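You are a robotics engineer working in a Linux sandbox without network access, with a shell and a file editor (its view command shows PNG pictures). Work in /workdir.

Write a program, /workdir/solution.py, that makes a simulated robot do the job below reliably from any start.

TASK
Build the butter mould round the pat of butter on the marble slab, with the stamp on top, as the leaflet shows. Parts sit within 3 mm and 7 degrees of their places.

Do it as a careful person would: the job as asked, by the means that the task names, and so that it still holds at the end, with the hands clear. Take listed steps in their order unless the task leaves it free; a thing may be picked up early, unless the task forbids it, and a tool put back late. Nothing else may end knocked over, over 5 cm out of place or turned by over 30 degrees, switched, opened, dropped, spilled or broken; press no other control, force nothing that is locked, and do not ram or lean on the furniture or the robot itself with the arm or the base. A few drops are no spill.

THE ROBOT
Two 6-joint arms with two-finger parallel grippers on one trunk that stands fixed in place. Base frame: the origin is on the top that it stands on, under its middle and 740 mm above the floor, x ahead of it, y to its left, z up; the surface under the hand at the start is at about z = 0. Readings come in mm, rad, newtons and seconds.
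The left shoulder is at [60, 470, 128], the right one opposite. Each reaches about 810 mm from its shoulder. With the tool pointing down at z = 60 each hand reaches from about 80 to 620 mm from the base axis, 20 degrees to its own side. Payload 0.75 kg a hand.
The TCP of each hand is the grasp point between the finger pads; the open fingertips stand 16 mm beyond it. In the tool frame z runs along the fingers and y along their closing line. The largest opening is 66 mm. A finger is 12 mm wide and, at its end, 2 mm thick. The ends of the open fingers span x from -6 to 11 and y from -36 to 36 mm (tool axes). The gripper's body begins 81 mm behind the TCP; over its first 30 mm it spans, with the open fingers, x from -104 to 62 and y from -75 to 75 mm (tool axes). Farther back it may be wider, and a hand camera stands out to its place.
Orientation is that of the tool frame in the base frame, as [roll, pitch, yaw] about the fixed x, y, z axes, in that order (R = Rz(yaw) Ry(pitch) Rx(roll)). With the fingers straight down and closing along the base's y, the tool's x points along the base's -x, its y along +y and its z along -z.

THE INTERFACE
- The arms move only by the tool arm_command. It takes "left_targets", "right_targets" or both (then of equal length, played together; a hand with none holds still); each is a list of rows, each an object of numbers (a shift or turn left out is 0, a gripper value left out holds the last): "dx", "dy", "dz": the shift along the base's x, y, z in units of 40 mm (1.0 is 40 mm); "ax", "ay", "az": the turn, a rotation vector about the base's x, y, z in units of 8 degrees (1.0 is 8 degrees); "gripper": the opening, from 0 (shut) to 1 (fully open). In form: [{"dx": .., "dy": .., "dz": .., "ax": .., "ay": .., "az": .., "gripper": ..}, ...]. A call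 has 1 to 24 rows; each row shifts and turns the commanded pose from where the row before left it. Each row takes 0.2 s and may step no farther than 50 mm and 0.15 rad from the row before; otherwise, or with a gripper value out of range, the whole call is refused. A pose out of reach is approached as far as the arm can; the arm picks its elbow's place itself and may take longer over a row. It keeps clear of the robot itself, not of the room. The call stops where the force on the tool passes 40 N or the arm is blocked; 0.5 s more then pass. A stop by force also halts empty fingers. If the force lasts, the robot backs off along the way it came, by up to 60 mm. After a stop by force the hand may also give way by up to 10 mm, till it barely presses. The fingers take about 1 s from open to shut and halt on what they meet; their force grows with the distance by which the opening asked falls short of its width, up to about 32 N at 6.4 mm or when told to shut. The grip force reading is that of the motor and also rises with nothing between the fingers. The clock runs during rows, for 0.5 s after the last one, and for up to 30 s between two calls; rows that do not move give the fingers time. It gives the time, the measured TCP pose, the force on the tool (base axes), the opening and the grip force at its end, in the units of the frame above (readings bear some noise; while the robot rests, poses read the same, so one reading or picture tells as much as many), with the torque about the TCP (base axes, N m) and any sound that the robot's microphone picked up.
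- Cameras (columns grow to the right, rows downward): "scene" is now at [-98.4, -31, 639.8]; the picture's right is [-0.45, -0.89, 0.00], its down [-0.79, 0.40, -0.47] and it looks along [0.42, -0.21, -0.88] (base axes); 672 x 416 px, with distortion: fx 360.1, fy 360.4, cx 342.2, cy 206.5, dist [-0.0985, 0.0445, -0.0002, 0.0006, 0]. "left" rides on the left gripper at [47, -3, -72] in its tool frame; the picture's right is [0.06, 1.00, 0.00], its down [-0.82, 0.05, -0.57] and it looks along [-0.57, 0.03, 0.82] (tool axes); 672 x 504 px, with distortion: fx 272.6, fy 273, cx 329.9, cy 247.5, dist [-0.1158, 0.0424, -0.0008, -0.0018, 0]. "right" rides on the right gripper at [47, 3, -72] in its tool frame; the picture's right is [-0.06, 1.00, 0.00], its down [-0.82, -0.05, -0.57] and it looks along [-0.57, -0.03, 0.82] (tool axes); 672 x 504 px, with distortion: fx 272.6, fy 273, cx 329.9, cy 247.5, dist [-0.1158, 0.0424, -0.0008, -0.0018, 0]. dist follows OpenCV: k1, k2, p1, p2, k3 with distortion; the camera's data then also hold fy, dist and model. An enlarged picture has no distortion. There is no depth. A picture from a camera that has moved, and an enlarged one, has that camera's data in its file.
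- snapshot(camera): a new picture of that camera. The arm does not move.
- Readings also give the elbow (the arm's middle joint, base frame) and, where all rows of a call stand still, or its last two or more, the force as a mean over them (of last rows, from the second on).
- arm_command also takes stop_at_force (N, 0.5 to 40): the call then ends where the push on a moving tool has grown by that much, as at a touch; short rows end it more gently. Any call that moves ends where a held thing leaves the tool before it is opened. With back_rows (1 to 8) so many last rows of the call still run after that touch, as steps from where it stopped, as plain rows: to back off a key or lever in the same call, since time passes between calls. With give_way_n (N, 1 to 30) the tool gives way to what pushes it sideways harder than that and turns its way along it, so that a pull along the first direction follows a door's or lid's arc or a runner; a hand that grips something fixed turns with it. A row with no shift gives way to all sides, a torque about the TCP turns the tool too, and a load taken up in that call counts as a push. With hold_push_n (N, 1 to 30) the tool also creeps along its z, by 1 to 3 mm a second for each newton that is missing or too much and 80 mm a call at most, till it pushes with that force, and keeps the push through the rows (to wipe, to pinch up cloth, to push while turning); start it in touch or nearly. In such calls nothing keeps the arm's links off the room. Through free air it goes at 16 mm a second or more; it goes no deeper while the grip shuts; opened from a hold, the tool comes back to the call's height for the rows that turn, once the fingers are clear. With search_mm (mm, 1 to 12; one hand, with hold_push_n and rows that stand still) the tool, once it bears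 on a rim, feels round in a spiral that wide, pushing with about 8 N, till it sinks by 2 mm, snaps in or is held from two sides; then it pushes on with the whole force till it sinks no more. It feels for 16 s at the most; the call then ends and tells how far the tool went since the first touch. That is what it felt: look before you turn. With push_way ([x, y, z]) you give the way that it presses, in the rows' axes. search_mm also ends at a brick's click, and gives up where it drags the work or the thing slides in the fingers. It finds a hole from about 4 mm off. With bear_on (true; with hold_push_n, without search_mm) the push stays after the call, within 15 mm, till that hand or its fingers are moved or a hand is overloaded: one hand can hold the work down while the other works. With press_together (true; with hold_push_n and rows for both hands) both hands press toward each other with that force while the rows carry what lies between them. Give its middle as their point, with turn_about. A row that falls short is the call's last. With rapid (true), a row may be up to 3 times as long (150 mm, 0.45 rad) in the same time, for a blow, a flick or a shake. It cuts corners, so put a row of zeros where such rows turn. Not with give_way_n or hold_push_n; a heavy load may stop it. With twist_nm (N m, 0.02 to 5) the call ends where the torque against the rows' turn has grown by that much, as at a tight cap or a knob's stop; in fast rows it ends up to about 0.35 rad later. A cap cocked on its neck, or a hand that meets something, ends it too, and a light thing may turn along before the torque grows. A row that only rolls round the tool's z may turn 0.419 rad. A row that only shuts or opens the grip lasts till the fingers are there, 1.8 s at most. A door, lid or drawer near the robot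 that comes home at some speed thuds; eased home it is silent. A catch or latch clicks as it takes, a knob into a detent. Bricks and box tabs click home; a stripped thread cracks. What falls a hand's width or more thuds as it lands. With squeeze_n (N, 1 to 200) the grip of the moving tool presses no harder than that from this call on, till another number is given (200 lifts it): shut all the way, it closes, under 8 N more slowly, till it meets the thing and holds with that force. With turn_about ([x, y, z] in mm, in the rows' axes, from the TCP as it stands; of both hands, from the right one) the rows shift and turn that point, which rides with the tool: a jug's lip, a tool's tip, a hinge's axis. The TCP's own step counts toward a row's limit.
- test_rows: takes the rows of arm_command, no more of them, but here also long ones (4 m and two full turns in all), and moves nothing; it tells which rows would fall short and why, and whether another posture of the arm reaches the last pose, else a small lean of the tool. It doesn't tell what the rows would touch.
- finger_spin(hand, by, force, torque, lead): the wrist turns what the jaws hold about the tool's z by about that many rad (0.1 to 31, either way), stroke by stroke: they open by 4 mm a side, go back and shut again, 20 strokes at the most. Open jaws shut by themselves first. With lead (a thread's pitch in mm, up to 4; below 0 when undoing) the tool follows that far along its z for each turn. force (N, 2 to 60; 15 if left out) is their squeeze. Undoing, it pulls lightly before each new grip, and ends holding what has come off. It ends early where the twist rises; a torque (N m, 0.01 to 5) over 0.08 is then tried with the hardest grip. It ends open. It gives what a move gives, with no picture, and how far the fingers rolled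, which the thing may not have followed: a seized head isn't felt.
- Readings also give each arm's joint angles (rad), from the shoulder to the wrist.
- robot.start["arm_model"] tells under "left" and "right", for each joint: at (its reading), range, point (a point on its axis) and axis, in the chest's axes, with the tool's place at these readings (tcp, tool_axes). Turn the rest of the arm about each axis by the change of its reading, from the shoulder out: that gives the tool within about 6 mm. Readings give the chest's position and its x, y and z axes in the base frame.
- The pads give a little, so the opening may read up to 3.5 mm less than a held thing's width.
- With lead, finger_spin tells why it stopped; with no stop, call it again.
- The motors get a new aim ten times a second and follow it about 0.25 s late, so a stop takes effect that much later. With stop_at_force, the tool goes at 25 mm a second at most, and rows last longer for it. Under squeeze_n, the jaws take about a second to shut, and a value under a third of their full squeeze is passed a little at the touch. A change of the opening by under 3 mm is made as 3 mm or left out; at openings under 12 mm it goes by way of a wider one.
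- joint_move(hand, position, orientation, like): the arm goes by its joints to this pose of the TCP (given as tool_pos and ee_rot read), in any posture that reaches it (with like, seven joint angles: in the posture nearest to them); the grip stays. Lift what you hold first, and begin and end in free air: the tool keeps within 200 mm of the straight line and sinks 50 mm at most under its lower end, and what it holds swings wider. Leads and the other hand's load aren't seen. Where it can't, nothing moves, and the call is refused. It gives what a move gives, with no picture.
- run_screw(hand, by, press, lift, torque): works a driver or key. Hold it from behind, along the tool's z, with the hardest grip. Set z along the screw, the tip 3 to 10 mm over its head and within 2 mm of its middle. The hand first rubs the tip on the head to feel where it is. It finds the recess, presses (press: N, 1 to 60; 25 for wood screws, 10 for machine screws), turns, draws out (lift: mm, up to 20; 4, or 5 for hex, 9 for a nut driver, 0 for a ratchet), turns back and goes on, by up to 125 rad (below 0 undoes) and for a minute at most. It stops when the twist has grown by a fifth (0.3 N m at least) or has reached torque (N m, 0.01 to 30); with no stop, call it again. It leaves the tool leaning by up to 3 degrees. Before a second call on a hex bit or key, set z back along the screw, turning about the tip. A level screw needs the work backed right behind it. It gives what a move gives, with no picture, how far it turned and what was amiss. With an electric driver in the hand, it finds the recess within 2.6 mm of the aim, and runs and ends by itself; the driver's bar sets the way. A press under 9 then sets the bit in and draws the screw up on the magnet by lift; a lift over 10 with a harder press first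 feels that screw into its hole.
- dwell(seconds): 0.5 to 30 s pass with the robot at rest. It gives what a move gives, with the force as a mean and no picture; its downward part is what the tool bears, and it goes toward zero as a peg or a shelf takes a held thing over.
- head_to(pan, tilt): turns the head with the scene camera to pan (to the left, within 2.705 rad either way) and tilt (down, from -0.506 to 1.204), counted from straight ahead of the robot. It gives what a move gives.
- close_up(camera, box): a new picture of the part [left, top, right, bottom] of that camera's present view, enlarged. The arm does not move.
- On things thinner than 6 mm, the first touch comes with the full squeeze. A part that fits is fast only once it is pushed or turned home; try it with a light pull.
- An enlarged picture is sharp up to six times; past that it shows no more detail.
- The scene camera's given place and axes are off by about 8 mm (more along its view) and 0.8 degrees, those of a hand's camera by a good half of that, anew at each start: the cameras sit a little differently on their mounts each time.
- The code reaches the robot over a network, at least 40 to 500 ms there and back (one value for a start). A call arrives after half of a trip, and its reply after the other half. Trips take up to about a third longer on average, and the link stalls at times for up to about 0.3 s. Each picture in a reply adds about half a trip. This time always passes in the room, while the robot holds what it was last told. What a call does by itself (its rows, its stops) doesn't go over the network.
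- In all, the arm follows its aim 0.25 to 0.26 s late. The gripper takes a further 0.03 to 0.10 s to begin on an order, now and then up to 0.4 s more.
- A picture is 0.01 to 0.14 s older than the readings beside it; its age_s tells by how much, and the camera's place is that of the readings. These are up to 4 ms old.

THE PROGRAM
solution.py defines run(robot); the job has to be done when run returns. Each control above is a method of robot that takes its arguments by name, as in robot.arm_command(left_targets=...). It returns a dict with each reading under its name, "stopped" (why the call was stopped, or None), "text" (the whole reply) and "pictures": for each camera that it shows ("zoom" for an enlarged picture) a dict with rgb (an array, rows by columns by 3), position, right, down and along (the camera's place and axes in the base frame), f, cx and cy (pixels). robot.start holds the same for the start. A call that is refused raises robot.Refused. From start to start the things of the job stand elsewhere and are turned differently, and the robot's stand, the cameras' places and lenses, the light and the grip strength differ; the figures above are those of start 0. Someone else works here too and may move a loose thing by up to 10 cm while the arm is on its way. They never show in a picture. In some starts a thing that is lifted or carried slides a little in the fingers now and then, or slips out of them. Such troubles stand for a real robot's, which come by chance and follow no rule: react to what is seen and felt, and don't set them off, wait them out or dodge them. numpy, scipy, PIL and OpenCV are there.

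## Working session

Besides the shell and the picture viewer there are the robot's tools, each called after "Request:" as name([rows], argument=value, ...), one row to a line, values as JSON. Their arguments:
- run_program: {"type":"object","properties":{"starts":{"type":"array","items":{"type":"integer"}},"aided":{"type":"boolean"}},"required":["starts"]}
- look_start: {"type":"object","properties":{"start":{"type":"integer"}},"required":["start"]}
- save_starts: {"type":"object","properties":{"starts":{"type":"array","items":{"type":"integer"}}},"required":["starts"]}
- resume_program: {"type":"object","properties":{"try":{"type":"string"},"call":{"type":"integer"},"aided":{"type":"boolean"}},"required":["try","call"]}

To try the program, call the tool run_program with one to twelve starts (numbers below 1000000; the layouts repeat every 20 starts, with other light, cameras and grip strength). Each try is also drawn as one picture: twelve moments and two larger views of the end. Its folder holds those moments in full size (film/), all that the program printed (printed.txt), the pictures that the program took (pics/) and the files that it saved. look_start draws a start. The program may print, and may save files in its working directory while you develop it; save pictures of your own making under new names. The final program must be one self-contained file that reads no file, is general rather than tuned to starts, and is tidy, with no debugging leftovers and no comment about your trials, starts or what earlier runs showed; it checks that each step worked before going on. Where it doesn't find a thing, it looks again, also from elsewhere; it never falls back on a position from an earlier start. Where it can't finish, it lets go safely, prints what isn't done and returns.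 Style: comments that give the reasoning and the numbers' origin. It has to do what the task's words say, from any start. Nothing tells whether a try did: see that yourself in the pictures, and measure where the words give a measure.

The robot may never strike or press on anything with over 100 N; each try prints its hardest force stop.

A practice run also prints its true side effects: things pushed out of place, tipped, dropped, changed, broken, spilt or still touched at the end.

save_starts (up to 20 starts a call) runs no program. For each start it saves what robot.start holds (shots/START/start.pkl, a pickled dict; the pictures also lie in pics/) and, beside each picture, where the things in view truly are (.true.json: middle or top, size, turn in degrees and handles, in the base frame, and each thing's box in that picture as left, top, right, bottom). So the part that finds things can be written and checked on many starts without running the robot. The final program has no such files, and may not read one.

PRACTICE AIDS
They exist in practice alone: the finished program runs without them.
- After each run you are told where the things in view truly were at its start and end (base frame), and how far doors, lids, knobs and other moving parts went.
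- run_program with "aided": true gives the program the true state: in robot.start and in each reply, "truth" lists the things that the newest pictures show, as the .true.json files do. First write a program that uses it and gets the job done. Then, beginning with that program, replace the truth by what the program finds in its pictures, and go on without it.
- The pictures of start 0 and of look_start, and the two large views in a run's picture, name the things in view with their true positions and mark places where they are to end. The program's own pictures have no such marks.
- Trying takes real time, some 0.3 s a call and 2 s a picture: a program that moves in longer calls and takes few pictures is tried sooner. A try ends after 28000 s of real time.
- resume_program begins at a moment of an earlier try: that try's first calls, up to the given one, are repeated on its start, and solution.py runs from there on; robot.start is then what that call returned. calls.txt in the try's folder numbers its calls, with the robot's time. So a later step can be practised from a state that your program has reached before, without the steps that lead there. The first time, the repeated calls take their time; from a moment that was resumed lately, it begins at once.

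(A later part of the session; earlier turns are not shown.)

```bash
cd /workdir && cat dev/d_kin.py dev/f_arm.py
```

```text
from c_fit import *
# ======================================================================
# The arm's joints
# ======================================================================
ALONG_X = pose(turn=(0, -np.pi / 2, 0)) @ np.diag([-1.0, 1, -1, 1])     # the tool, stretched out along +x


def turn_about(axis, angle):
    c, s, T = np.cos(angle), np.sin(angle), np.eye(4)
    i, j = (axis + 1) % 3, (axis + 2) % 3
    T[i, i], T[i, j], T[j, i], T[j, j] = c, -s, s, c
    return T


class Joints:
    """Waist, upper arm (from upright), elbow (from straight), and the roll, pitch and roll of the wrist."""

    def __init__(self, model, chest):
        points = np.array(model["point"], float)
        self.shoulder = points[1] + chest
        self.upper = np.linalg.norm(points[3] - points[1])
        self.fore = np.linalg.norm(points[5] - points[3])
        self.hand = np.linalg.norm(np.array(model["tcp"]) - points[5])

    def frames(self, q):
        """The poses of the elbow, the wrist and the tool."""
        T = flat(*self.shoulder) @ turn_about(2, q[0]) @ turn_about(1, q[1] - np.pi / 2)
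        elbow = T @ flat(self.upper, 0) @ turn_about(1, q[2])
        wrist = elbow @ flat(self.fore, 0) @ turn_about(0, q[3]) @ turn_about(1, q[4]) @ turn_about(0, q[5])
        return elbow, wrist, wrist @ flat(self.hand, 0) @ ALONG_X

    def tool(self, q):
        return self.frames(q)[2]

    def solve(self, T):
        """The joint angles for a tool pose, elbow up; the elbow comes out straight if it is too far."""
        d = T[:3, 3] - self.hand * T[:3, 2] - self.shoulder
        far = np.linalg.norm(d)
        bend = min(1.0, (far ** 2 - self.upper ** 2 - self.fore ** 2) / (2 * self.upper * self.fore))
        waist, elbow = np.arctan2(d[1], d[0]), np.arccos(bend)
        upper = np.arccos(d[2] / far) - np.arctan2(self.fore * np.sin(elbow), self.upper + self.fore * bend)
        W = (turn_about(2, waist) @ turn_about(1, upper + elbow - np.pi / 2)).T @ T @ ALONG_X.T
        return np.array([waist, upper, elbow, np.arctan2(W[1, 0], -W[2, 0]), np.arccos(np.clip(W[0, 0], -1, 1)),
                         np.arctan2(W[0, 1], W[0, 2])])
from e_find import *
# ======================================================================
# Moving an arm
# ======================================================================
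DOWN = np.diag([-1.0, 1, -1, 1])        # fingers down, the camera behind them on the -x side
FULL_OPENING = 66.0
# The ranges of the robot's arm model in the angles of Joints, less about 6 degrees for the errors of
# the readings.  The elbow stays 28 degrees short of straight, and the wrist off its straight pose.
LOWEST = np.array([-2.9, -1.4, 0.49, -2.0, 0.3, -2.85])
HIGHEST = np.array([2.9, 1.32, 2.75, 2.0, 2.09, 2.85])
# Turning a joint back costs a jump of the command by twice its play: not worth it for less than this.
WORTH_TURNING = np.array([1.0, 4.0, 1.5, 2.0, 2.0, 2.5]) / 1000
LIMB = Shape([box((0, 300), span(70), span(76), ROBOT)])


class Setback(Exception):
    """A step didn't go as meant; the job looks at the table again and goes on from what it finds."""


def camera_pose(picture):
    T = pose(picture["position"])
    T[:3, :3] = Rotation.from_matrix(np.c_[picture["right"], picture["down"], picture["along"]]).as_matrix()
    return T


class Arm:
    """An arm, with what has been learnt of its errors.

    skew: offsets of the six joints and of the shoulder's place, between readings and pictures.
    sag, play: a joint rests at its command + sag - play * (the way it last went).
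    """

    def __init__(self, robot, name):
        self.robot, self.name = robot, name
        self.joints = Joints(robot.start["arm_model"][name], np.array(robot.start["chest position"]))
        self.side = np.sign(self.joints.shoulder[1])
        self.skew = np.zeros(9)
        self.skew_doubt = np.diag(np.r_[np.array([1, 1, 1, 2.5, 2.5, 2.5]) * DEG, 10, 10, 3] ** 2)
        self.lag = np.c_[np.zeros(6), np.array([2.5, 13, 4, 3, 4, 2.5]) / 1000]       # sag and play
        self.lag_doubt = np.array([np.diag([0.03, 0.3 * p]) ** 2 for p in self.lag[:, 1]])
        self.way = np.zeros(6)
        self.hand = Body(name + " hand", PALM)
        self.fingers = [Body(name + " finger", FINGERS[s], parent=self.hand) for s in (-1, 1)]
        self.limbs = [Body(name + " limb", LIMB) for _ in range(2)]
        self.bodies = [self.hand] + self.fingers + self.limbs
        self.load, self.hold, self.troubles = None, None, 0      # what it holds, how, and the setbacks with it
        self.seen = self.located = False        # whether pictures have shown the hand, and its camera's mount
        self.take(robot.start)
        mount = inv(self.read) @ camera_pose(robot.start["pictures"][name])
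        self.camera = Body(name + " camera", parent=self.hand, mount=mount)
        self.camera.table = table_tint(robot.start["pictures"][name])
        self.command, self.wanted, self.last_seen = self.read, self.hand.T, self.q

    @property
    def slipped(self):
        """The fingers have shut on where the load was; its width reads up to 3.5 mm low."""
        return self.load is not None and self.width < max(3, self.hold.width - 15)

    def true_pose(self, q):
        return flat(*self.skew[6:]) @ self.joints.tool(q + self.skew[:6])

    def angles(self, T):
        """The readings at which the hand truly is at T."""
        return self.joints.solve(flat(*-self.skew[6:]) @ T) - self.skew[:6]

    def reaches(self, T):
        q = self.angles(T)
        return bool(np.all((q > LOWEST) & (q < HIGHEST)) and q[2] + self.skew[2] > 0.3)

    def take(self, reply):
        """Bring the model of the arm, and of what it holds, up to these readings."""
        self.read = pose(reply[self.name + "_tool_pos"])
        self.read[:3, :3] = Rotation.from_euler("xyz", reply[self.name + "_ee_rot"]).as_matrix()
        self.q, self.width = self.joints.solve(self.read), reply[self.name + "_width"]
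        self.upthrust = reply[self.name + "_force"][2]      # the joints' friction alone makes up to 5 N of it
        before, self.hand.T = self.hand.T, self.true_pose(self.q)
        if self.load is not None:
            self.load.T = self.hand.T @ inv(before) @ self.load.T
        for side, finger in zip((-1, 1), self.fingers):
            finger.mount = flat(0, side * self.width / 2)
        elbow = self.joints.frames(self.q)[0]
        self.limbs[0].T = elbow @ turn_about(1, -self.q[2]) @ flat(-self.joints.upper, 0)
        self.limbs[1].T = elbow

    def skew_slopes(self):
        """How the hand's pose depends on the skew, which gets less sure the farther the arm has gone."""
        gone = min(1.0, 0.06 + np.linalg.norm(self.q - self.last_seen))
        doubt = self.skew_doubt + np.diag(np.r_[np.full(6, 0.007), np.full(3, 1.5)] ** 2) * gone
        T = self.true_pose(self.q)
        J = [offset(T, self.true_pose(self.q + 1e-4 * e)) / 1e-4 for e in np.eye(6)]
        return np.c_[np.array(J).T, np.vstack([T[:3, :3].T, np.zeros((3, 3))])], doubt

    def tie(self, slack=1.0):
        """Where the readings put the hand; most of the doubt is a turn about the wrist."""
        J, doubt = self.skew_slopes()
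        wrist = flat(0, 0, -self.joints.hand)
        spread = 1.5 * slack * np.sqrt(np.diag(twist_map(wrist) @ J @ doubt @ J.T @ twist_map(wrist).T))
        return Tie(self.hand, self.true_pose(self.q), spread[:3], spread[3:] / DEG, about=wrist)

    def learn(self, noise):
        """Take in the hand's pose as pictures have just shown it, with this covariance (a Kalman step)."""
        J, doubt = self.skew_slopes()
        gain = doubt @ J.T @ np.linalg.inv(J @ doubt @ J.T + noise)
        self.skew_doubt = doubt - gain @ J @ doubt
        # The fit has weighed the readings already, so the skew takes up the whole difference.
        gain = doubt @ J.T @ np.linalg.inv(J @ doubt @ J.T)
        for _ in range(3):
            self.skew = self.skew + gain @ offset(self.true_pose(self.q), self.hand.T)
        self.last_seen, self.seen = self.q, True

    def learn_lag(self, before, command, travel):
        """Take in where each joint has come to rest against its command (a Kalman step for each).

        The sag wanders as the command travels (mm), most in the elbow, and changes with the posture.
        """
        wander = np.array([2, 2.5, 4, 1.5, 3, 2]) / 1000 * min(1, 0.4 + travel / 60)
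        self.lag_doubt[:, 0, 0] += wander ** 2 + 0.012 ** 2 * min(np.linalg.norm(self.q - before), 1) ** 2
        for j in range(6):
            h = np.array([1, -self.way[j]])
            miss = self.q[j] - command[j] - h @ self.lag[j]
            # A joint that stood still tells something only if it should have moved.
            if (self.q[j] - before[j]) * self.way[j] > 0.001 or miss * self.way[j] < 0:
                gain = self.lag_doubt[j] @ h / (h @ self.lag_doubt[j] @ h + 0.002 ** 2)
                self.lag[j] += gain * miss
                self.lag_doubt[j] -= np.outer(gain, h @ self.lag_doubt[j])
        self.lag[:, 1] = np.clip(self.lag[:, 1], 0.001, 0.03)

    def rows_to(self, T):
        """The rows, each within the robot's limits, that take the command on to T."""
        step = np.r_[T[:3, 3] - self.command[:3, 3], turn_of(T @ inv(self.command))]
        n = int(max(np.linalg.norm(step[:3]) / 48, np.linalg.norm(step[3:]) / 0.145)) + 1
        self.command = T
        values = step / n / np.repeat((40, 8 * DEG), 3)
        return [dict(zip(("dx", "dy", "dz", "ax", "ay", "az"), map(float, values)))] * n

    def send(self, rows, **options):
        for first in range(0, len(rows), 24):
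            reply = self.robot.arm_command(**{self.name + "_targets": rows[first:first + 24]}, **options)
            self.take(reply)
            trouble = reply["stopped"] or next((key for key in reply if "out of reach" in key), None)
            if self.slipped:
                trouble = trouble or "its fingers are empty"
            if trouble:
                # The robot now commands the pose that it has got to.
                self.command, self.wanted = self.read, self.hand.T
                self.lag[:, 0], self.lag_doubt[:, 0, 0] = 0, 0.02 ** 2
                raise Setback(f"the {self.name} arm stopped: {trouble}")

    def follow(self, path, touching=False, rest=0, **options):
        """Go through a list of joint readings, one a row, the first being where the way starts.

        Each joint's command leads by its play, so that it arrives in spite of its friction.
        """
        rows, before, turned, travel = [], self.q, path[0].copy(), 0
        for k, q in enumerate(path[1:], 1):
            ahead = path[min(k + 3, len(path) - 1)]
            moves = ((ahead - turned) * self.way > 0) | (np.abs(ahead - turned) > WORTH_TURNING)
            self.way[moves], turned[moves] = np.sign(ahead - turned)[moves], ahead[moves]
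            command = q - self.lag[:, 0] + self.lag[:, 1] * self.way
            T = self.joints.tool(command)
            travel += np.linalg.norm((T - self.command)[:3, 3])
            rows += self.rows_to(T)
        self.send(rows + [{}] * rest, **options)
        self.wanted = self.true_pose(path[-1])
        if not touching:
            self.learn_lag(before, command, travel)

    def move(self, T, speed=40.0, touching=False, **options):
        """Take the hand straight to T at up to this speed (mm/s); it ends slowly, as that scatters less.

        In touch with something the way starts at the last aim, so that the push is kept.
        """
        start = self.wanted if touching else self.hand.T
        step = offset(start, T)
        length = max(np.linalg.norm(step[:3]), 200 * np.linalg.norm(step[3:]), 0.01)
        left = [0.0]
        while left[-1] < length:
            left.append(left[-1] + min(0.2 * speed, 0.5 + 0.8 * left[-1]))
        path = [self.angles(blend(T, start, d / left[-1])) for d in reversed(left)]
        self.follow(path if touching else [self.q] + path[1:], touching, **options)

    def swing(self, stations):
        """Go by the joints through the given readings, starting and ending softly."""
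        marks = np.array([self.q] + list(stations))
        fine = np.vstack([np.linspace(a, b, 20, endpoint=False) for a, b in zip(marks, marks[1:])] + [marks[-1]])
        tools = [self.joints.tool(q) for q in fine]
        steps = np.array([offset(a, b) for a, b in zip(tools, tools[1:])])
        # A row takes 0.2 s: at most 200 mm/s and 0.65 rad/s.
        effort = np.r_[0, np.cumsum(np.maximum(np.linalg.norm(steps[:, :3], axis=1) / 40,
                                               np.linalg.norm(steps[:, 3:], axis=1) / 0.13) + 1e-6)]
        pace = np.r_[0.2, 0.5, 0.8, np.ones(max(0, int(np.ceil(effort[-1] - 3)))), 0.7, 0.45, 0.25, 0.1]
        at = np.r_[0, np.cumsum(pace)] / pace.sum() * effort[-1]
        self.follow(list(np.array([np.interp(at, effort, fine[:, j]) for j in range(6)]).T), rest=1)

    def ease(self):
        """Take the joints' commands to where they rest, so that the hand doesn't spring when it comes free."""
        self.way, self.wanted = np.zeros(6), self.hand.T
        self.send(self.rows_to(self.joints.tool(self.q - self.lag[:, 0])) + [{}])

    def grip(self, opening, **options):
        self.send([{"gripper": float(np.clip(opening / FULL_OPENING, 0, 1))}, {}], **options)
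```

```bash
cd /workdir && cat dev/h_plan.py
```

```text
from g_world import *
# ======================================================================
# Planning: grips, clearances and ways
# ======================================================================


def gap(a, b, enough=40.0):
    """About how far apart two bodies are (never overrated by much); at most 'enough'."""
    for one, other in ((a, b), (b, a)):
        T = inv(other.place) @ one.place
        if np.linalg.norm(apply(T, one.shape.middle) - other.shape.middle) > a.shape.radius + b.shape.radius + enough:
            break
        points = apply(T, one.shape.wire)
        corners = other.shape.corners
        points = points[np.all((points > corners.min(0) - enough) & (points < corners.max(0) + enough), 1)]
        if len(points):
            heights = points @ other.shape.planes[:, :3].T + other.shape.planes[:, 3]
            enough = min(enough, np.maximum.reduceat(heights, other.shape.firsts, axis=1).min())
    return enough


def clearance(movers, obstacles):
    """The least gap between these bodies and the obstacles or the table."""
    least = min(apply(m.place, m.shape.corners)[:, 2].min() for m in movers)
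    for mover, obstacle in itertools.product(movers, obstacles):
        least = gap(mover, obstacle, min(least, 40.0))
    return least


def hand_at(T, opening):
    """The palm and the two fingers of a hand at T."""
    return [Body("palm", PALM, T)] + [Body("finger", FINGERS[s], T @ flat(0, s * opening / 2)) for s in (-1, 1)]


def backed(T, distance):
    """A hand's pose, moved as nearly upward as its fingers allow: square to their closing line."""
    return flat(*distance * unit((0, 0, 1) - T[2, 1] * T[:3, 1])) @ T


def height_over(thing, T):
    """How far a hand at T has to be backed for its fingertips to be clear of the thing between them."""
    return next((d for d in range(0, 80, 2) if min(gap(f, thing) for f in hand_at(backed(T, d), 0)[1:]) > 0), 80)


# A way to hold a kind of thing: the tool's poses in the thing's frame, the width between the fingers and
# their opening before, the squeeze (N), and a cost for being second best.
Hold = namedtuple("Hold", "grips width opening squeeze cost", defaults=(200, 0))


def from_above(height, yaws, most_tilt=48):
    """Grips on a thing's upright axis, closing along these yaws and tilted about the closing line (degrees)."""
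    return [flat(0, 0, height, yaw * DEG) @ DOWN @ pose(turn=(0, tilt * DEG, 0)) @ inv(PINCH)
            for yaw in yaws for tilt in range(-most_tilt, most_tilt + 1, 6)]


# The fingertips stand 7.6 mm beyond the pinch.  On a long side they stay 4 mm above the pat's top, on
# an end 8 mm.  Soft food dents from about 7 N, and the pat weighs little over 1 N.
HOLDS = {SIDE: Hold(from_above(58, (0, 180)), 11, 30),
         END: Hold(from_above(52, (90, 270)), 8, 28),
         PAT: Hold(from_above(19, (0, 180)), 45, 66, squeeze=4),
         STAMP_SHAPE: Hold(from_above(44, range(0, 360, 30)), 27, 52)}


def spare_holds(shape):
    """Ways to take a part that has fallen over: from all round, across any width that the fingers span."""
    corners = shape.solids[0].corners if shape is STAMP_SHAPE else shape.corners        # the stamp by its plate
    size, middle, eye, holds = np.ptp(corners, axis=0), (corners.min(0) + corners.max(0)) / 2, np.eye(3), []
    tips = np.array([(x, 0, 15.6) for x in (-1.4, 8.3)])
    # The fingertips stop short of the face that it lies on; by more only where they must.  A grip off the
    # middle leaves room for the other hand.
    for axis, short, aside in itertools.product(np.flatnonzero(size < 63), (1.2, 4.5), (0, -0.3, 0.3)):
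        grips, longest = [], max({0, 1, 2} - {axis}, key=lambda k: size[k])
        for closing, angle in itertools.product((eye[axis], -eye[axis]), np.arange(0, 360, 10) * DEG):
            way = np.cos(angle) * eye[axis - 1] + np.sin(angle) * eye[axis - 2]
            T = pose(middle + aside * size * eye[longest])
            T[:3, :3] = np.c_[np.cross(closing, way), closing, way]
            T = T @ inv(PINCH)
            beyond = (apply(T, tips) - middle) * np.sign(way) - (size / 2 - short)
            grips.append(T @ flat(0, 0, -np.max(np.maximum(beyond, 0) / np.maximum(np.abs(way), 0.1))))
        opening = min(size[axis] + 20, FULL_OPENING)
        holds.append(Hold(grips, size[axis], opening, HOLDS[shape].squeeze, 2 * (short > 2) + (aside != 0)))
    return holds


SPARE_HOLDS = {shape: spare_holds(shape) for shape in HOLDS}
ABOVE = 40.0        # how far a thing is lifted straight out of its place, or comes straight down into it
SPOT = Shape([box(span(1), span(1), (0, 60), ROBOT)])       # an upright line, to measure the room round a spot
# One move: the arm takes the thing with this grip and brings it to the goal, which is final if 'direct'.
Plan = namedtuple("Plan", "cost arm thing hold grip goal direct", defaults=(None, False))


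def strain(arm, T, margin=0.0):
    """How awkward a pose is for the arm: near a joint's limit, or tilted; infinite if out of reach."""
    tilt = np.arccos(np.clip(-T[2, 2], -1, 1))
    if tilt > 62 * DEG + 4 * margin:
        return np.inf
    q = arm.angles(T)
    room = np.minimum(q - LOWEST, HIGHEST - q)
    return np.inf if room.min() < -margin else float(np.sum(np.exp(-room / 0.2)) + (tilt / (43 * DEG)) ** 2)


def crowding(world, plan, T, opening, margin=0.0):
    """The cost of the hand's nearness to other things, with its part at T; infinite if it would touch."""
    palm, *fingers = hand_at(T @ plan.grip, opening)
    others, part = world.besides(plan.thing), Body("part", plan.thing.shape, T)
    room = min(clearance([palm], others + [part]) - 8, 4 * clearance(fingers, others) - 2)
    return np.inf if room < -margin or min(gap(f, part) for f in fingers) < -margin else 2 * np.exp(-room / 6)


def as_held(arm):
    """The plan, without a goal, that stands for an arm's present grip."""
    return Plan(0, arm, arm.load, arm.hold, inv(arm.load.seat))


def takings(world, thing, holds, start):
    """The ways to take hold of a thing at 'start', as plans without a goal."""
    for arm, hold in itertools.product(world.arms, holds):
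        for grip in hold.grips:
            T = start @ grip
            cost = hold.cost + strain(arm, T) if abs(T[2, 1]) < 0.75 else np.inf
            if np.isfinite(cost) and arm.reaches(backed(T, ABOVE)):
                yield Plan(cost, arm, thing, hold, grip)


def moves(world, thing, goals, passes, start=None):
    """The ways for either arm to take the thing, by its proper hold, to one of the goals; the easiest first.

    'passes' gives the poses that it goes through on its way to a goal.  It is taken at 'start'; without
    that, where it now is, and a thing in the hand keeps its grip.
    """
    holder, proper = world.holder if thing.held and start is None else None, HOLDS[thing.shape]
    start = thing.T if start is None else start
    options = [as_held(holder)] * (holder.hold is proper) if holder else takings(world, thing, [proper], start)
    margin, count = 0.07 if holder else 0, itertools.count()       # a grip comes out a few degrees off its plan
    # Each check only adds cost, so the slow ones are made only for what is the best so far.
    queue = sorted((plan.cost, next(count), plan, False) for plan in options)
    while queue:
        cost, _, plan, checked = heapq.heappop(queue)
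        if checked:
            yield plan._replace(cost=cost)
        elif plan.goal is None:
            cost += 0 if holder else crowding(world, plan, start, plan.hold.opening)
            for goal in goals if np.isfinite(cost) else []:
                more = 2 * strain(plan.arm, goal @ plan.grip, margin)
                if np.isfinite(more):
                    heapq.heappush(queue, (cost + more, next(count), plan._replace(goal=goal), False))
        elif all(np.isfinite(strain(plan.arm, P @ plan.grip, margin + 0.04)) for P in passes(plan.goal)):
            cost += crowding(world, plan, plan.goal, min(plan.hold.width + 10, FULL_OPENING), 6 * bool(holder))
            if np.isfinite(cost):
                heapq.heappush(queue, (cost, next(count), plan, True))


def plan_move(world, thing, goals, passes, start=None):
    """The easiest move to one of the goals in the mould; None if there is none."""
    plan = next(moves(world, thing, goals, lambda goal: [goal @ P for P in passes], start), None)
    return plan and plan._replace(direct=True)


def free_spots(world, thing):
    """Places to put a part down for a while: with room round them, and if possible where both arms reach well."""
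    spots = [flat(x, y) for x in range(100, 401, 30) for y in range(-270, 271, 30)]

    def drawback(T):
        room = min(gap(Body("spot", SPOT, T), b, 80) for b in world.besides(thing))        # any part fits in 80 mm
        return np.hypot(T[0, 3] - 240, T[1, 3]) - 5 * room

    return sorted(spots, key=drawback)[:12]


def plan_relay(world, thing, goals, passes):
    """The first move for a thing that no arm can take to its goal in one: to a stop from which the way goes on.

    It is stood upright there.  Without any way on, the easiest stop has to do.
    """
    spots = free_spots(world, thing)
    if thing is world.pat and not any(map(world.over_slab, world.sides + world.ends + [world.stamp])):
        spots = [world.slab.T @ flat(x, 0, 24) for x in (0, -40, 40)]       # food belongs on the slab
    stops = [spot @ flat(0, 0, 0, yaw) for spot in spots for yaw in np.arange(0, 360, 30) * DEG]
    stops = [T for T in stops if all(gap(Body("part", thing.shape, T), b, 15) > 12 for b in world.besides(thing)
                                     if b is not world.slab or T[2, 3] < 20)]
    options = {}
    for first in moves(world, thing, stops, lambda stop: [raised(stop, ABOVE)]):
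        if id(first.goal) not in options:
            second = plan_move(world, thing, goals, passes, first.goal)
            options[id(first.goal)] = first._replace(cost=first.cost + (second.cost if second else 100))
        if sum(plan.cost < 100 for plan in options.values()) >= 20:
            break
    return min(options.values(), key=lambda plan: plan.cost, default=None)


def meeting(world, given, spots):
    """The easiest way for the other hand to take a thing, by its proper hold, out of the grip 'given'.

    The two tools make a V over a free spot, each leaning to its own side; the plan's goal is the thing's pose.
    """
    thing, taker, hold, options = given.thing, world.other(given.arm), HOLDS[given.thing.shape], []
    palm, *fingers = hand_at(given.grip, given.hold.opening)
    for grip in hold.grips:
        its_palm, *its_fingers = hand_at(grip, hold.opening)
        room = min(gap(a, b) - (6 if a in fingers and b in its_fingers else 18)
                   for a, b in itertools.product([palm] + fingers, [its_palm] + its_fingers))
        up, left = unit(-grip[:3, 2] - given.grip[:3, 2]), unit(given.grip[:3, 2] - grip[:3, 2]) * taker.side
        frame = pose(thing.shape.middle)
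        frame[:3, :3] = np.c_[np.cross(left, up), left, up]
        for spot, yaw, pitch in itertools.product(spots * bool(room > 0), (0, -0.5, 0.5), (0, -0.3, 0.3)):
            T = spot @ flat(0, 0, 130, yaw) @ turn_about(1, pitch) @ inv(frame)
            cost = strain(given.arm, T @ given.grip) + strain(taker, T @ grip) + strain(taker, backed(T @ grip, 80))
            options.append(Plan(cost + 2 * np.exp(-room / 6), taker, thing, hold, grip, T))
    for plan in sorted(options, key=lambda plan: plan.cost):
        hands = hand_at(plan.goal @ plan.grip, hold.opening) + hand_at(plan.goal @ given.grip, given.hold.opening)
        if np.isfinite(plan.cost) and clearance(hands, world.besides(thing)) > 30:
            return plan
    return None


def plan_handover(world, thing):
    """The next move for a part that has fallen over: one hand takes it as it lies, and the other from that one."""
    spots = free_spots(world, thing)[::3]
    if thing.held:
        return meeting(world, as_held(world.holder), spots)
    firsts = [plan._replace(cost=plan.cost + crowding(world, plan, thing.T, plan.hold.opening))
              for plan in takings(world, thing, SPARE_HOLDS[thing.shape], thing.T)]
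    for first in sorted(firsts, key=lambda plan: plan.cost):
        if np.isfinite(first.cost) and (second := meeting(world, first, spots)):
            return first._replace(goal=second.goal)
    return None


def route(world, arm, T, opening):
    """Joint readings by which the hand, with its load, gets to T well clear of everything."""
    obstacles = world.besides(arm.load) + world.other(arm).bodies

    def room(q):
        hand = arm.true_pose(q)
        movers = hand_at(hand, opening)
        if arm.load is not None:
            movers.append(Body("load", arm.load.shape, hand @ inv(arm.hand.T) @ arm.load.T))
        return clearance(movers, obstacles)

    def detour(q, rise, pull):
        hand = arm.true_pose(q)
        inward = unit(arm.joints.shoulder[:2] - hand[:2, 3])
        return np.clip(arm.angles(flat(*pull * inward, rise) @ hand), LOWEST, HIGHEST)

    start, end = arm.q, arm.angles(T)
    ends = [(arm.true_pose(q), room(q)) for q in (start, end)]
    best = (-np.inf, None)
    for rise, pull, lead in itertools.product((0, 30, 60, 100), (0, 40, 100), (0.12, 0)):
        stations = [detour(start + s * (end - start), rise, pull) for s in (lead, 1 - lead)] + [end]
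        spare = np.inf
        for a, b in zip([start] + stations, stations):
            for q in np.linspace(a, b, int(np.abs(b - a) @ (25, 25, 20, 10, 10, 5)) + 2)[1:]:
                # On the way the hand may be 2 cm off; near either end it is known as well as it is there.
                need = min([28] + [0.8 * r + 0.1 * np.linalg.norm(offset(E, arm.true_pose(q)) * (1, 1, 1, 100, 100, 100))
                                   for E, r in ends])
                spare = min(spare, room(q) - need)
            if spare < best[0]:
                break
        best = max(best, (spare, stations), key=lambda b: b[0])
        if spare > 0:
            break
    DEBUG.say("route", rise, pull, lead, round(best[0], 1), [round(r) for _, r in ends])
    if best[0] < -12 or ends[1][1] < 0:
        raise Setback(f"no clear way for the {arm.name} arm")
    return best[1]
```

```bash
cd /workdir && cat dev/g_world.py
```

```text
from f_arm import *
from devbug import DEBUG
# ======================================================================
# The table and what is on it
# ======================================================================
HERE = np.eye(4)
FLIP = flat(0, 0, 0, np.pi)
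PINCH = flat(3, 0, 8)       # the middle of the pads' last 15 mm, in the tool's frame
# How far a thing may have gone since it was last seen: mm along, and degrees about, x, y and z.
ON_TABLE = (1.5, 1.5, 0.04), (0.03, 0.03, 1.0)
IN_SLOT = (0.6, 0.6, 0.3), (0.7, 0.7, 0.5)
SEATED = (1.0, 1.0, 0.4), (1.2, 1.2, 0.7)
LOOSE = (2.0, 2.0, 2.0), (2.5, 2.5, 2.5)
HELD = (1.0, 0.4, 1.0), (0.7, 2.0, 0.7)         # in the tool's axes: it swivels about the closing line
FIRM = (0.5, 0.3, 0.5), (0.5, 0.6, 0.5)         # held, while nothing pushes it


class Thing(Body):
    """A thing of the job.  It stands on, or is held by, the body 'on' (None: the table)."""

    def __init__(self, name, shape, on=None, T=None, leeway=ON_TABLE):
        super().__init__(name, shape, T)
        self.put(on, leeway)
        self.haunts = []        # poses that it may well have if it gets lost
        self.doubts = 0         # how often in a row a hand's camera has missed it

    @property
    def held(self):
        return self.leeway in (HELD, FIRM)

    @property
    def seat(self):
        """Its pose on what it stands on."""
        return self.T if self.on is None else inv(self.on.T) @ self.T

    @property
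    def middle(self):
        return apply(self.T, self.shape.middle)

    def put(self, on, leeway, rest=None):
        """'rest' is a seat near which it must stay; that keeps the fit of a half-hidden part from drifting."""
        self.on, self.leeway, self.rest = on, leeway, rest

    def tie(self, slack=1.0):
        about = inv(self.T) @ self.on.T @ PINCH if self.held else inv(pose(turn=turn_of(self.T)))
        return Tie(self, self.seat if self.rest is None else self.rest, *(slack * np.array(self.leeway)), self.on, about)


def resting(body, shift, turn):
    return Tie(body, body.T, (shift, shift, 0.04), (0.03, 0.03, turn))


class World:
    def __init__(self, robot):
        self.robot = robot
        self.arms = [Arm(robot, name) for name in ("left", "right")]
        self.head, self.head_given = Body("head camera"), HERE
        self.overview = self.gaze = None
        self.post, self.leaflet = Body("mast", POST), Body("leaflet", LEAFLET)
        self.slab, self.stamp = Thing("slab", SLAB), Thing("stamp", STAMP_SHAPE)
        # The pat lies 4 mm up in its dish, and the boards stand 8 mm up in the slots of their blocks.
        self.pat = Thing("pat of butter", PAT, T=flat(0, 0, 4))
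        self.dish = Thing("dish", DISH_SHAPE, self.pat)
        blocks = Thing("long block", SIDE_BLOCK), Thing("small block", END_BLOCK)
        self.sides = [Thing("long side", SIDE, blocks[0], flat(0, y, 8), IN_SLOT) for y in (-28, 28)]
        self.ends = [Thing("short end", END, blocks[1], flat(x, 0, 8), IN_SLOT) for x in (-27, 27)]
        self.parts = [*self.sides, *self.ends, self.pat, self.stamp]
        self.things = [self.slab, *blocks, *self.parts, self.dish]
        self.lost = set(self.things) | {self.leaflet}
        self.surveyed = False

    @property
    def known(self):
        return [b for b in self.things if b not in self.lost]

    @property
    def missing(self):
        return [b for b in [self.slab] + self.parts if b in self.lost]

    @property
    def fixtures(self):
        return [b for b in (self.post, self.leaflet) if b not in self.lost]

    @property
    def bodies(self):
        return self.known + self.fixtures + [b for arm in self.arms for b in arm.bodies]

    @property
    def holder(self):
        return next((arm for arm in self.arms if arm.load is not None), None)

    def other(self, arm):
        return self.arms[arm is self.arms[0]]

    def besides(self, thing):
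        """All that stands on the table, but for this thing."""
        return [b for b in self.known + self.fixtures if b is not thing]

    def group(self, thing):
        return [thing] + [b for b in self.things if b.on is thing]

    def over_slab(self, thing):
        """Some of the thing is over the area that the mould takes up, or within 5 mm of it."""
        points = apply(inv(self.slab.T) @ thing.T, thing.shape.wire)
        return thing not in self.lost and bool(np.all(np.abs(points[:, :2]) < (70, 41), 1).any())

    # ---------------------------------------------------------------- pictures
    def aim_head(self, pan, tilt=1.08):
        """Turn the head; by default it looks down at the middle of the hands' reach."""
        if (pan, tilt) != self.gaze:
            self.robot.head_to(pan=pan, tilt=tilt)
            self.robot.dwell(seconds=0.5)
        picture = self.robot.snapshot(camera="scene")["pictures"]["scene"]
        if (pan, tilt) != self.gaze:
            error, self.head_given = inv(self.head_given) @ self.head.T, camera_pose(picture)
            self.head.T = self.head_given @ error
        self.head.table = table_tint(picture)
        self.gaze, self.overview = (pan, tilt), View(picture, self.head)

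    def close_up(self, things, margin=10):
        """An enlarged picture of these things from the head."""
        px = self.overview.project(np.vstack([apply(b.place, b.shape.corners) for b in things]))
        size = np.array(self.overview.rgb.shape[1::-1], float)
        zoom = np.clip(np.min(size / (np.ptp(px, axis=0) + 2 * margin)), 1.2, 6)
        corner = np.clip((px.min(0) + px.max(0) - size / zoom) / 2, 0, size - size / zoom)
        reply = self.robot.close_up(camera="scene", box=[int(v) for v in np.r_[corner, corner + size / zoom]])
        return View(reply["pictures"]["zoom"], self.head)

    def hand_view(self, arm):
        return View(self.robot.snapshot(camera=arm.name)["pictures"][arm.name], arm.camera)

    def locate_camera(self, arm):
        """Find how a hand's camera sits on its mount from the open fingers in its picture."""
        view = self.hand_view(arm)
        view.camera = loose = Body("camera", T=arm.camera.place)
        fit = Fit([view], arm.fingers, arm.fingers, [Tie(loose, loose.T, (3, 3, 6), 0.4)])
        fit.solve((50, 35, 20, 12, 7, 4, 3))
        if all(fit.shows(finger) for finger in arm.fingers):
            arm.camera.mount, arm.located = inv(arm.hand.T) @ loose.T, True

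    def fit_hand(self, arm, views, near, slack):
        """Fit the hand and the things near it to the pictures; with more slack the edges are sought farther off."""
        load, gone = arm.load, np.linalg.norm(arm.q - arm.last_seen)
        # A load that has been carried some way may have slid in the fingers.
        ties = [arm.tie(slack)] + [b.tie(slack * (2 if b is load and gone > 0.08 else 1)) for b in self.known]
        if slack > 1 or gone > 0.3 or not arm.seen:
            riding = arm.bodies[:3] + [load] * (load is not None)
            grip = inv(arm.hand.T) @ riding[-1].place
            align(views[0], arm.hand, self.besides(load) + self.other(arm).bodies, riding)
            if load is not None:
                load.T = arm.hand.T @ grip
        return Fit(views, near, self.bodies, ties).solve((30, 18, 10, 6, 4, 3) if slack == 1 else (60, 40, 25, 15, 8, 5, 3))

    def near(self, arm, focus):
        return [b for b in self.known if b in focus or np.linalg.norm((b.T - arm.hand.T)[:2, 3]) < 260]

    def look(self, arm, focus):
        """Measure the hand and the things round it in one fit to the hand's and the head's pictures.

        The things in 'focus' have to show, and no neighbour may have gone.
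        """
        views, near = [self.hand_view(arm), self.close_up(focus)], self.near(arm, focus)
        before = [(b, b.T) for b in self.known + [arm.hand]]
        for slack in (1, 3):
            fit = self.fit_hand(arm, views, near, slack)
            good, total = sum((np.array(fit.support(b, views[0], 0.6)) for b in near if b is not arm.load), np.zeros(2))
            absent = [b for b in near if fit.misses(b, 0.5 if b in focus else 0.35, views[0] if b is arm.load else None)]
            DEBUG.look(self, arm, fit, views, near, absent)
            if (good >= 0.45 * total or total < 20) and not absent:
                for body in focus:
                    body.doubts = 0
                return arm.learn(fit.doubt[fit.columns(arm.hand), fit.columns(arm.hand)])
            for body, T in before:
                body.T = T
        for body in absent:
            body.doubts += 1
        raise Setback("not seen where expected: " + (", ".join(b.name for b in absent) or "the hand"))

    # ---------------------------------------------------------------- finding
    def free_masks(self):
        """The colour masks of the overview, with the known things blotted out."""
        blot = np.ones(self.overview.rgb.shape[:2], np.uint8)
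        for body in self.known:
            for solid in body.shape.solids:
                if FAMILY[solid.colour] in (BROWN, YELLOW):
                    px = self.overview.project(apply(body.T, solid.corners))
                    cv2.fillConvexPoly(blot, cv2.convexHull(np.round(px).astype(np.int32)), 0)
        return [m * blot for m in colour_families(self.overview)]

    def behind_leaflet(self, T):
        x, y, _ = apply(inv(self.leaflet.T), T[:3, 3])
        return self.leaflet not in self.lost and y > -96 and abs(x) < 210 + 0.3 * (y + 96)

    def find(self, group):
        """Look for a thing on the table, with all that stands on it; the best matches are checked in close-ups."""
        origin = flat(*group[0].T[:2, 3], 0, yaw_of(group[0].T))
        pieces = [(b.shape, inv(origin) @ b.T) for b in group if b is not self.dish]
        family = FAMILY[pieces[0 if group[0] is self.slab else -1][0].colour]
        others = [b for b in self.bodies if b not in group]
        carrier = Body("group")
        riders = [Body(b.name, b.shape, parent=carrier, mount=inv(origin) @ b.T) for b in group]
        telling = [r for r in riders if r.shape.colour not in (BLOCK, ROBOT)] or riders
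        head, first = self.head.T, len(self.known) == 0
        yaws = FULL_TURN if self.surveyed else HALF_TURN
        for score, T in candidates(self.overview, self.free_masks(), pieces, family, yaws, 5):
            if score < 0.45 or self.behind_leaflet(T):
                continue
            view = None
            for twist in (0, -18, 18):      # a small, round thing's yaw is unsure in the overview
                carrier.T = T @ flat(0, 0, 0, twist * DEG)
                view = view or self.close_up(riders)
                # The first thing found also shows, by its size, how far off the camera is.
                ties = [resting(carrier, 6, 8)] + [Tie(self.head, head, (4, 4, 16), 0.4)] * first
                fit = Fit([view], riders, riders + others, ties).solve((45, 30, 20, 14, 9, 6, 4))
                DEBUG.fit(fit)
                if fit.shows(telling[0], 0.6, 1.0) and not any(fit.misses(r, 0.55) for r in telling):
                    for body, rider in zip(group, riders):
                        body.T = rider.place
                    self.lost -= set(group)
                    return view
                self.head.T = head
        return None

    def fit_guesses(self, thing, arm, views, guesses):
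        """Fit the hand and the things from each of these poses of one thing, and keep the best; False if none holds."""
        bodies, tried = self.known + [arm.hand], []
        before = [b.T for b in bodies]
        for guess in guesses:
            thing.T = guess
            fit = self.fit_hand(arm, views, self.near(arm, [thing]), 3)
            DEBUG.look(self, arm, fit, views, fit.targets, [])
            DEBUG.say("guess", thing.middle, fit.merit(thing))
            in_table = apply(thing.T, thing.shape.corners)[:, 2].min() < -3
            twin = any(b.shape is thing.shape and np.linalg.norm(b.middle - thing.middle) < 7 for b in self.besides(thing))
            if fit.shows(thing, 0.6, view=views[0]) and not (fit.misses(thing, 0.5, views[1]) or in_table or twin):
                tried.append((sum(fit.merit(b) for b in fit.targets), [b.T for b in bodies], fit))
            for body, T in zip(bodies, before):
                body.T = T
        if tried:
            _, poses, fit = max(tried, key=lambda t: t[0])
            for body, T in zip(bodies, poses):
                body.T = T
            arm.learn(fit.doubt[fit.columns(arm.hand), fit.columns(arm.hand)])
        return bool(tried)

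    def inspect(self, arm):
        """Measure anew how a load sits in the fingers, where a push may have swivelled it far round."""
        load, pinch = arm.load, arm.hand.T @ PINCH
        load.put(arm.hand, HELD)
        guesses = [pinch @ turn_about(1, angle) @ inv(pinch) @ load.T for angle in np.arange(-60, 61, 10) * DEG]
        self.fit_guesses(load, arm, [self.hand_view(arm), self.close_up([load], 25)], guesses)
        DEBUG.say("inspect", offset(pinch, load.T @ inv(guesses[6]) @ pinch) * (1, 1, 1, 57.3, 57.3, 57.3))

    def recognise(self, thing, arm, spot):
        """Fit a lost part near a spot, in any attitude, to the pictures from the head and from the hand above it."""
        views = [self.hand_view(arm), self.close_up([Body("spot", thing.shape, flat(*spot[:2]))], 25)]
        guesses = [T for view in views for T in stray_poses(view, thing.shape, self.bodies, spot)]
        guesses += [T for T in thing.haunts if np.linalg.norm((T[:3, 3] - spot)[:2]) < 70]
        last_seen = thing.T
        thing.put(None, LOOSE)
        self.lost.discard(thing)
        if not self.fit_guesses(thing, arm, views, guesses):
            self.lost.add(thing)
            return False
        self.turn_right(thing, views, last_seen)
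        thing.put(self.slab if self.over_slab(thing) else None, LOOSE)
        if thing is self.pat and self.dish.on is thing:
            self.follow_dish(last_seen)
        return True

    def follow_dish(self, last_seen):
        """A pat that was moved and is still at its old height has gone with its dish; else the dish has stayed."""
        if abs(self.pat.T[2, 3] - last_seen[2, 3]) < 2:
            self.dish.T = flat(*self.pat.T[:2, 3], 0, yaw_of(self.pat.T))
        else:
            self.dish.put(None, ON_TABLE)
        self.lost.discard(self.dish)

    def turn_right(self, thing, views, last_seen=None):
        """Of the poses that give the same outline, take the true one; a thing that was never lost is upright.

        A long side shows it by its marks; in doubt it hasn't turned over.  The other boxes are alike all round:
        their top is taken to be what looks upward, or else toward the robot, from where the hands come.
        """
        poses = [thing.T @ turn for turn in half_turns(thing.shape)][::3 if last_seen is None else 1]
        if thing.shape is SIDE:
            scores = [sum(marks_shown(view, T, self.bodies) for view in views) for T in poses]
            DEBUG.say("marks", np.array(scores))
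            if last_seen is not None:
                scores += np.array([np.linalg.norm(offset(T, last_seen)[3:]) < 0.6 for T in poses])
            thing.T = poses[np.argmax(scores)]
        elif thing.shape is not STAMP_SHAPE:
            thing.T = max(poses, key=lambda T: T[2, 2] - 0.3 * T[0, 2])

    def find_leaflet(self):
        facing, foot = np.arange(-126, -53, 6) * DEG, flat(0, 96)
        for score, T in candidates(self.overview, self.free_masks(), [(LEAFLET_FOOT, foot)], PALE, facing, 2):
            card = Body("leaflet", LEAFLET, T @ foot)
            fit = Fit([self.overview], [card], [card] + self.known, [resting(card, 15, 4)])
            if score > 0.6 and fit.solve((20, 12, 7, 4)).shows(card, 0.4):
                self.leaflet.T = card.T
                self.lost.discard(self.leaflet)
                return

    def check(self, base):
        """See that a thing, and what stands on it, are still where they were; gives the picture."""
        group = [b for b in self.group(base) if b not in self.lost and b is not self.dish]
        view = self.close_up(group)
        before = [b.T for b in group]
        fit = Fit([view], group, self.bodies, [b.tie(2) for b in group]).solve((20, 12, 7, 4, 3))
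        DEBUG.fit(fit)
        gone = [b for b in group if fit.misses(b) or b.doubts > 1]
        for thing, T in zip(group, before):
            if thing in gone or base in gone:
                thing.T, thing.haunts, thing.doubts = T, [T] + thing.haunts[:2], 0
                self.lost.add(thing)
        return view

    def survey(self):
        """Check what is known, and look for what is lost where it would stand of itself."""
        bases = [b for b in self.things if b.on is None]
        views = [self.check(base) for base in bases if base not in self.lost and base is not self.dish]
        for base in bases:
            if base in self.lost and base is not self.dish and not (self.surveyed and base in self.parts):
                group = [b for b in self.group(base) if b in self.lost]
                views.append(self.find(group) or (self.find([base]) if self.surveyed and len(group) > 1 else None))
            if base is self.slab and self.leaflet in self.lost:
                self.find_leaflet()
        views = [v for v in views if v is not None]
        if not self.surveyed and views:
            # The things' known sizes, and that they all stand on one table, correct the camera's pose.
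            ties = [Tie(self.head, self.head_given, (7, 7, 14), 0.8)]
            ties += [resting(b, 20, 2) if b.on is None else b.tie() for b in self.known]
            Fit(views, self.known, self.bodies, ties).solve((10, 7, 5, 4, 3))
            self.find_leaflet()
            self.surveyed = not self.missing
        for side in self.sides:
            if side.leeway is IN_SLOT and side not in self.lost:
                self.turn_right(side, views)
```

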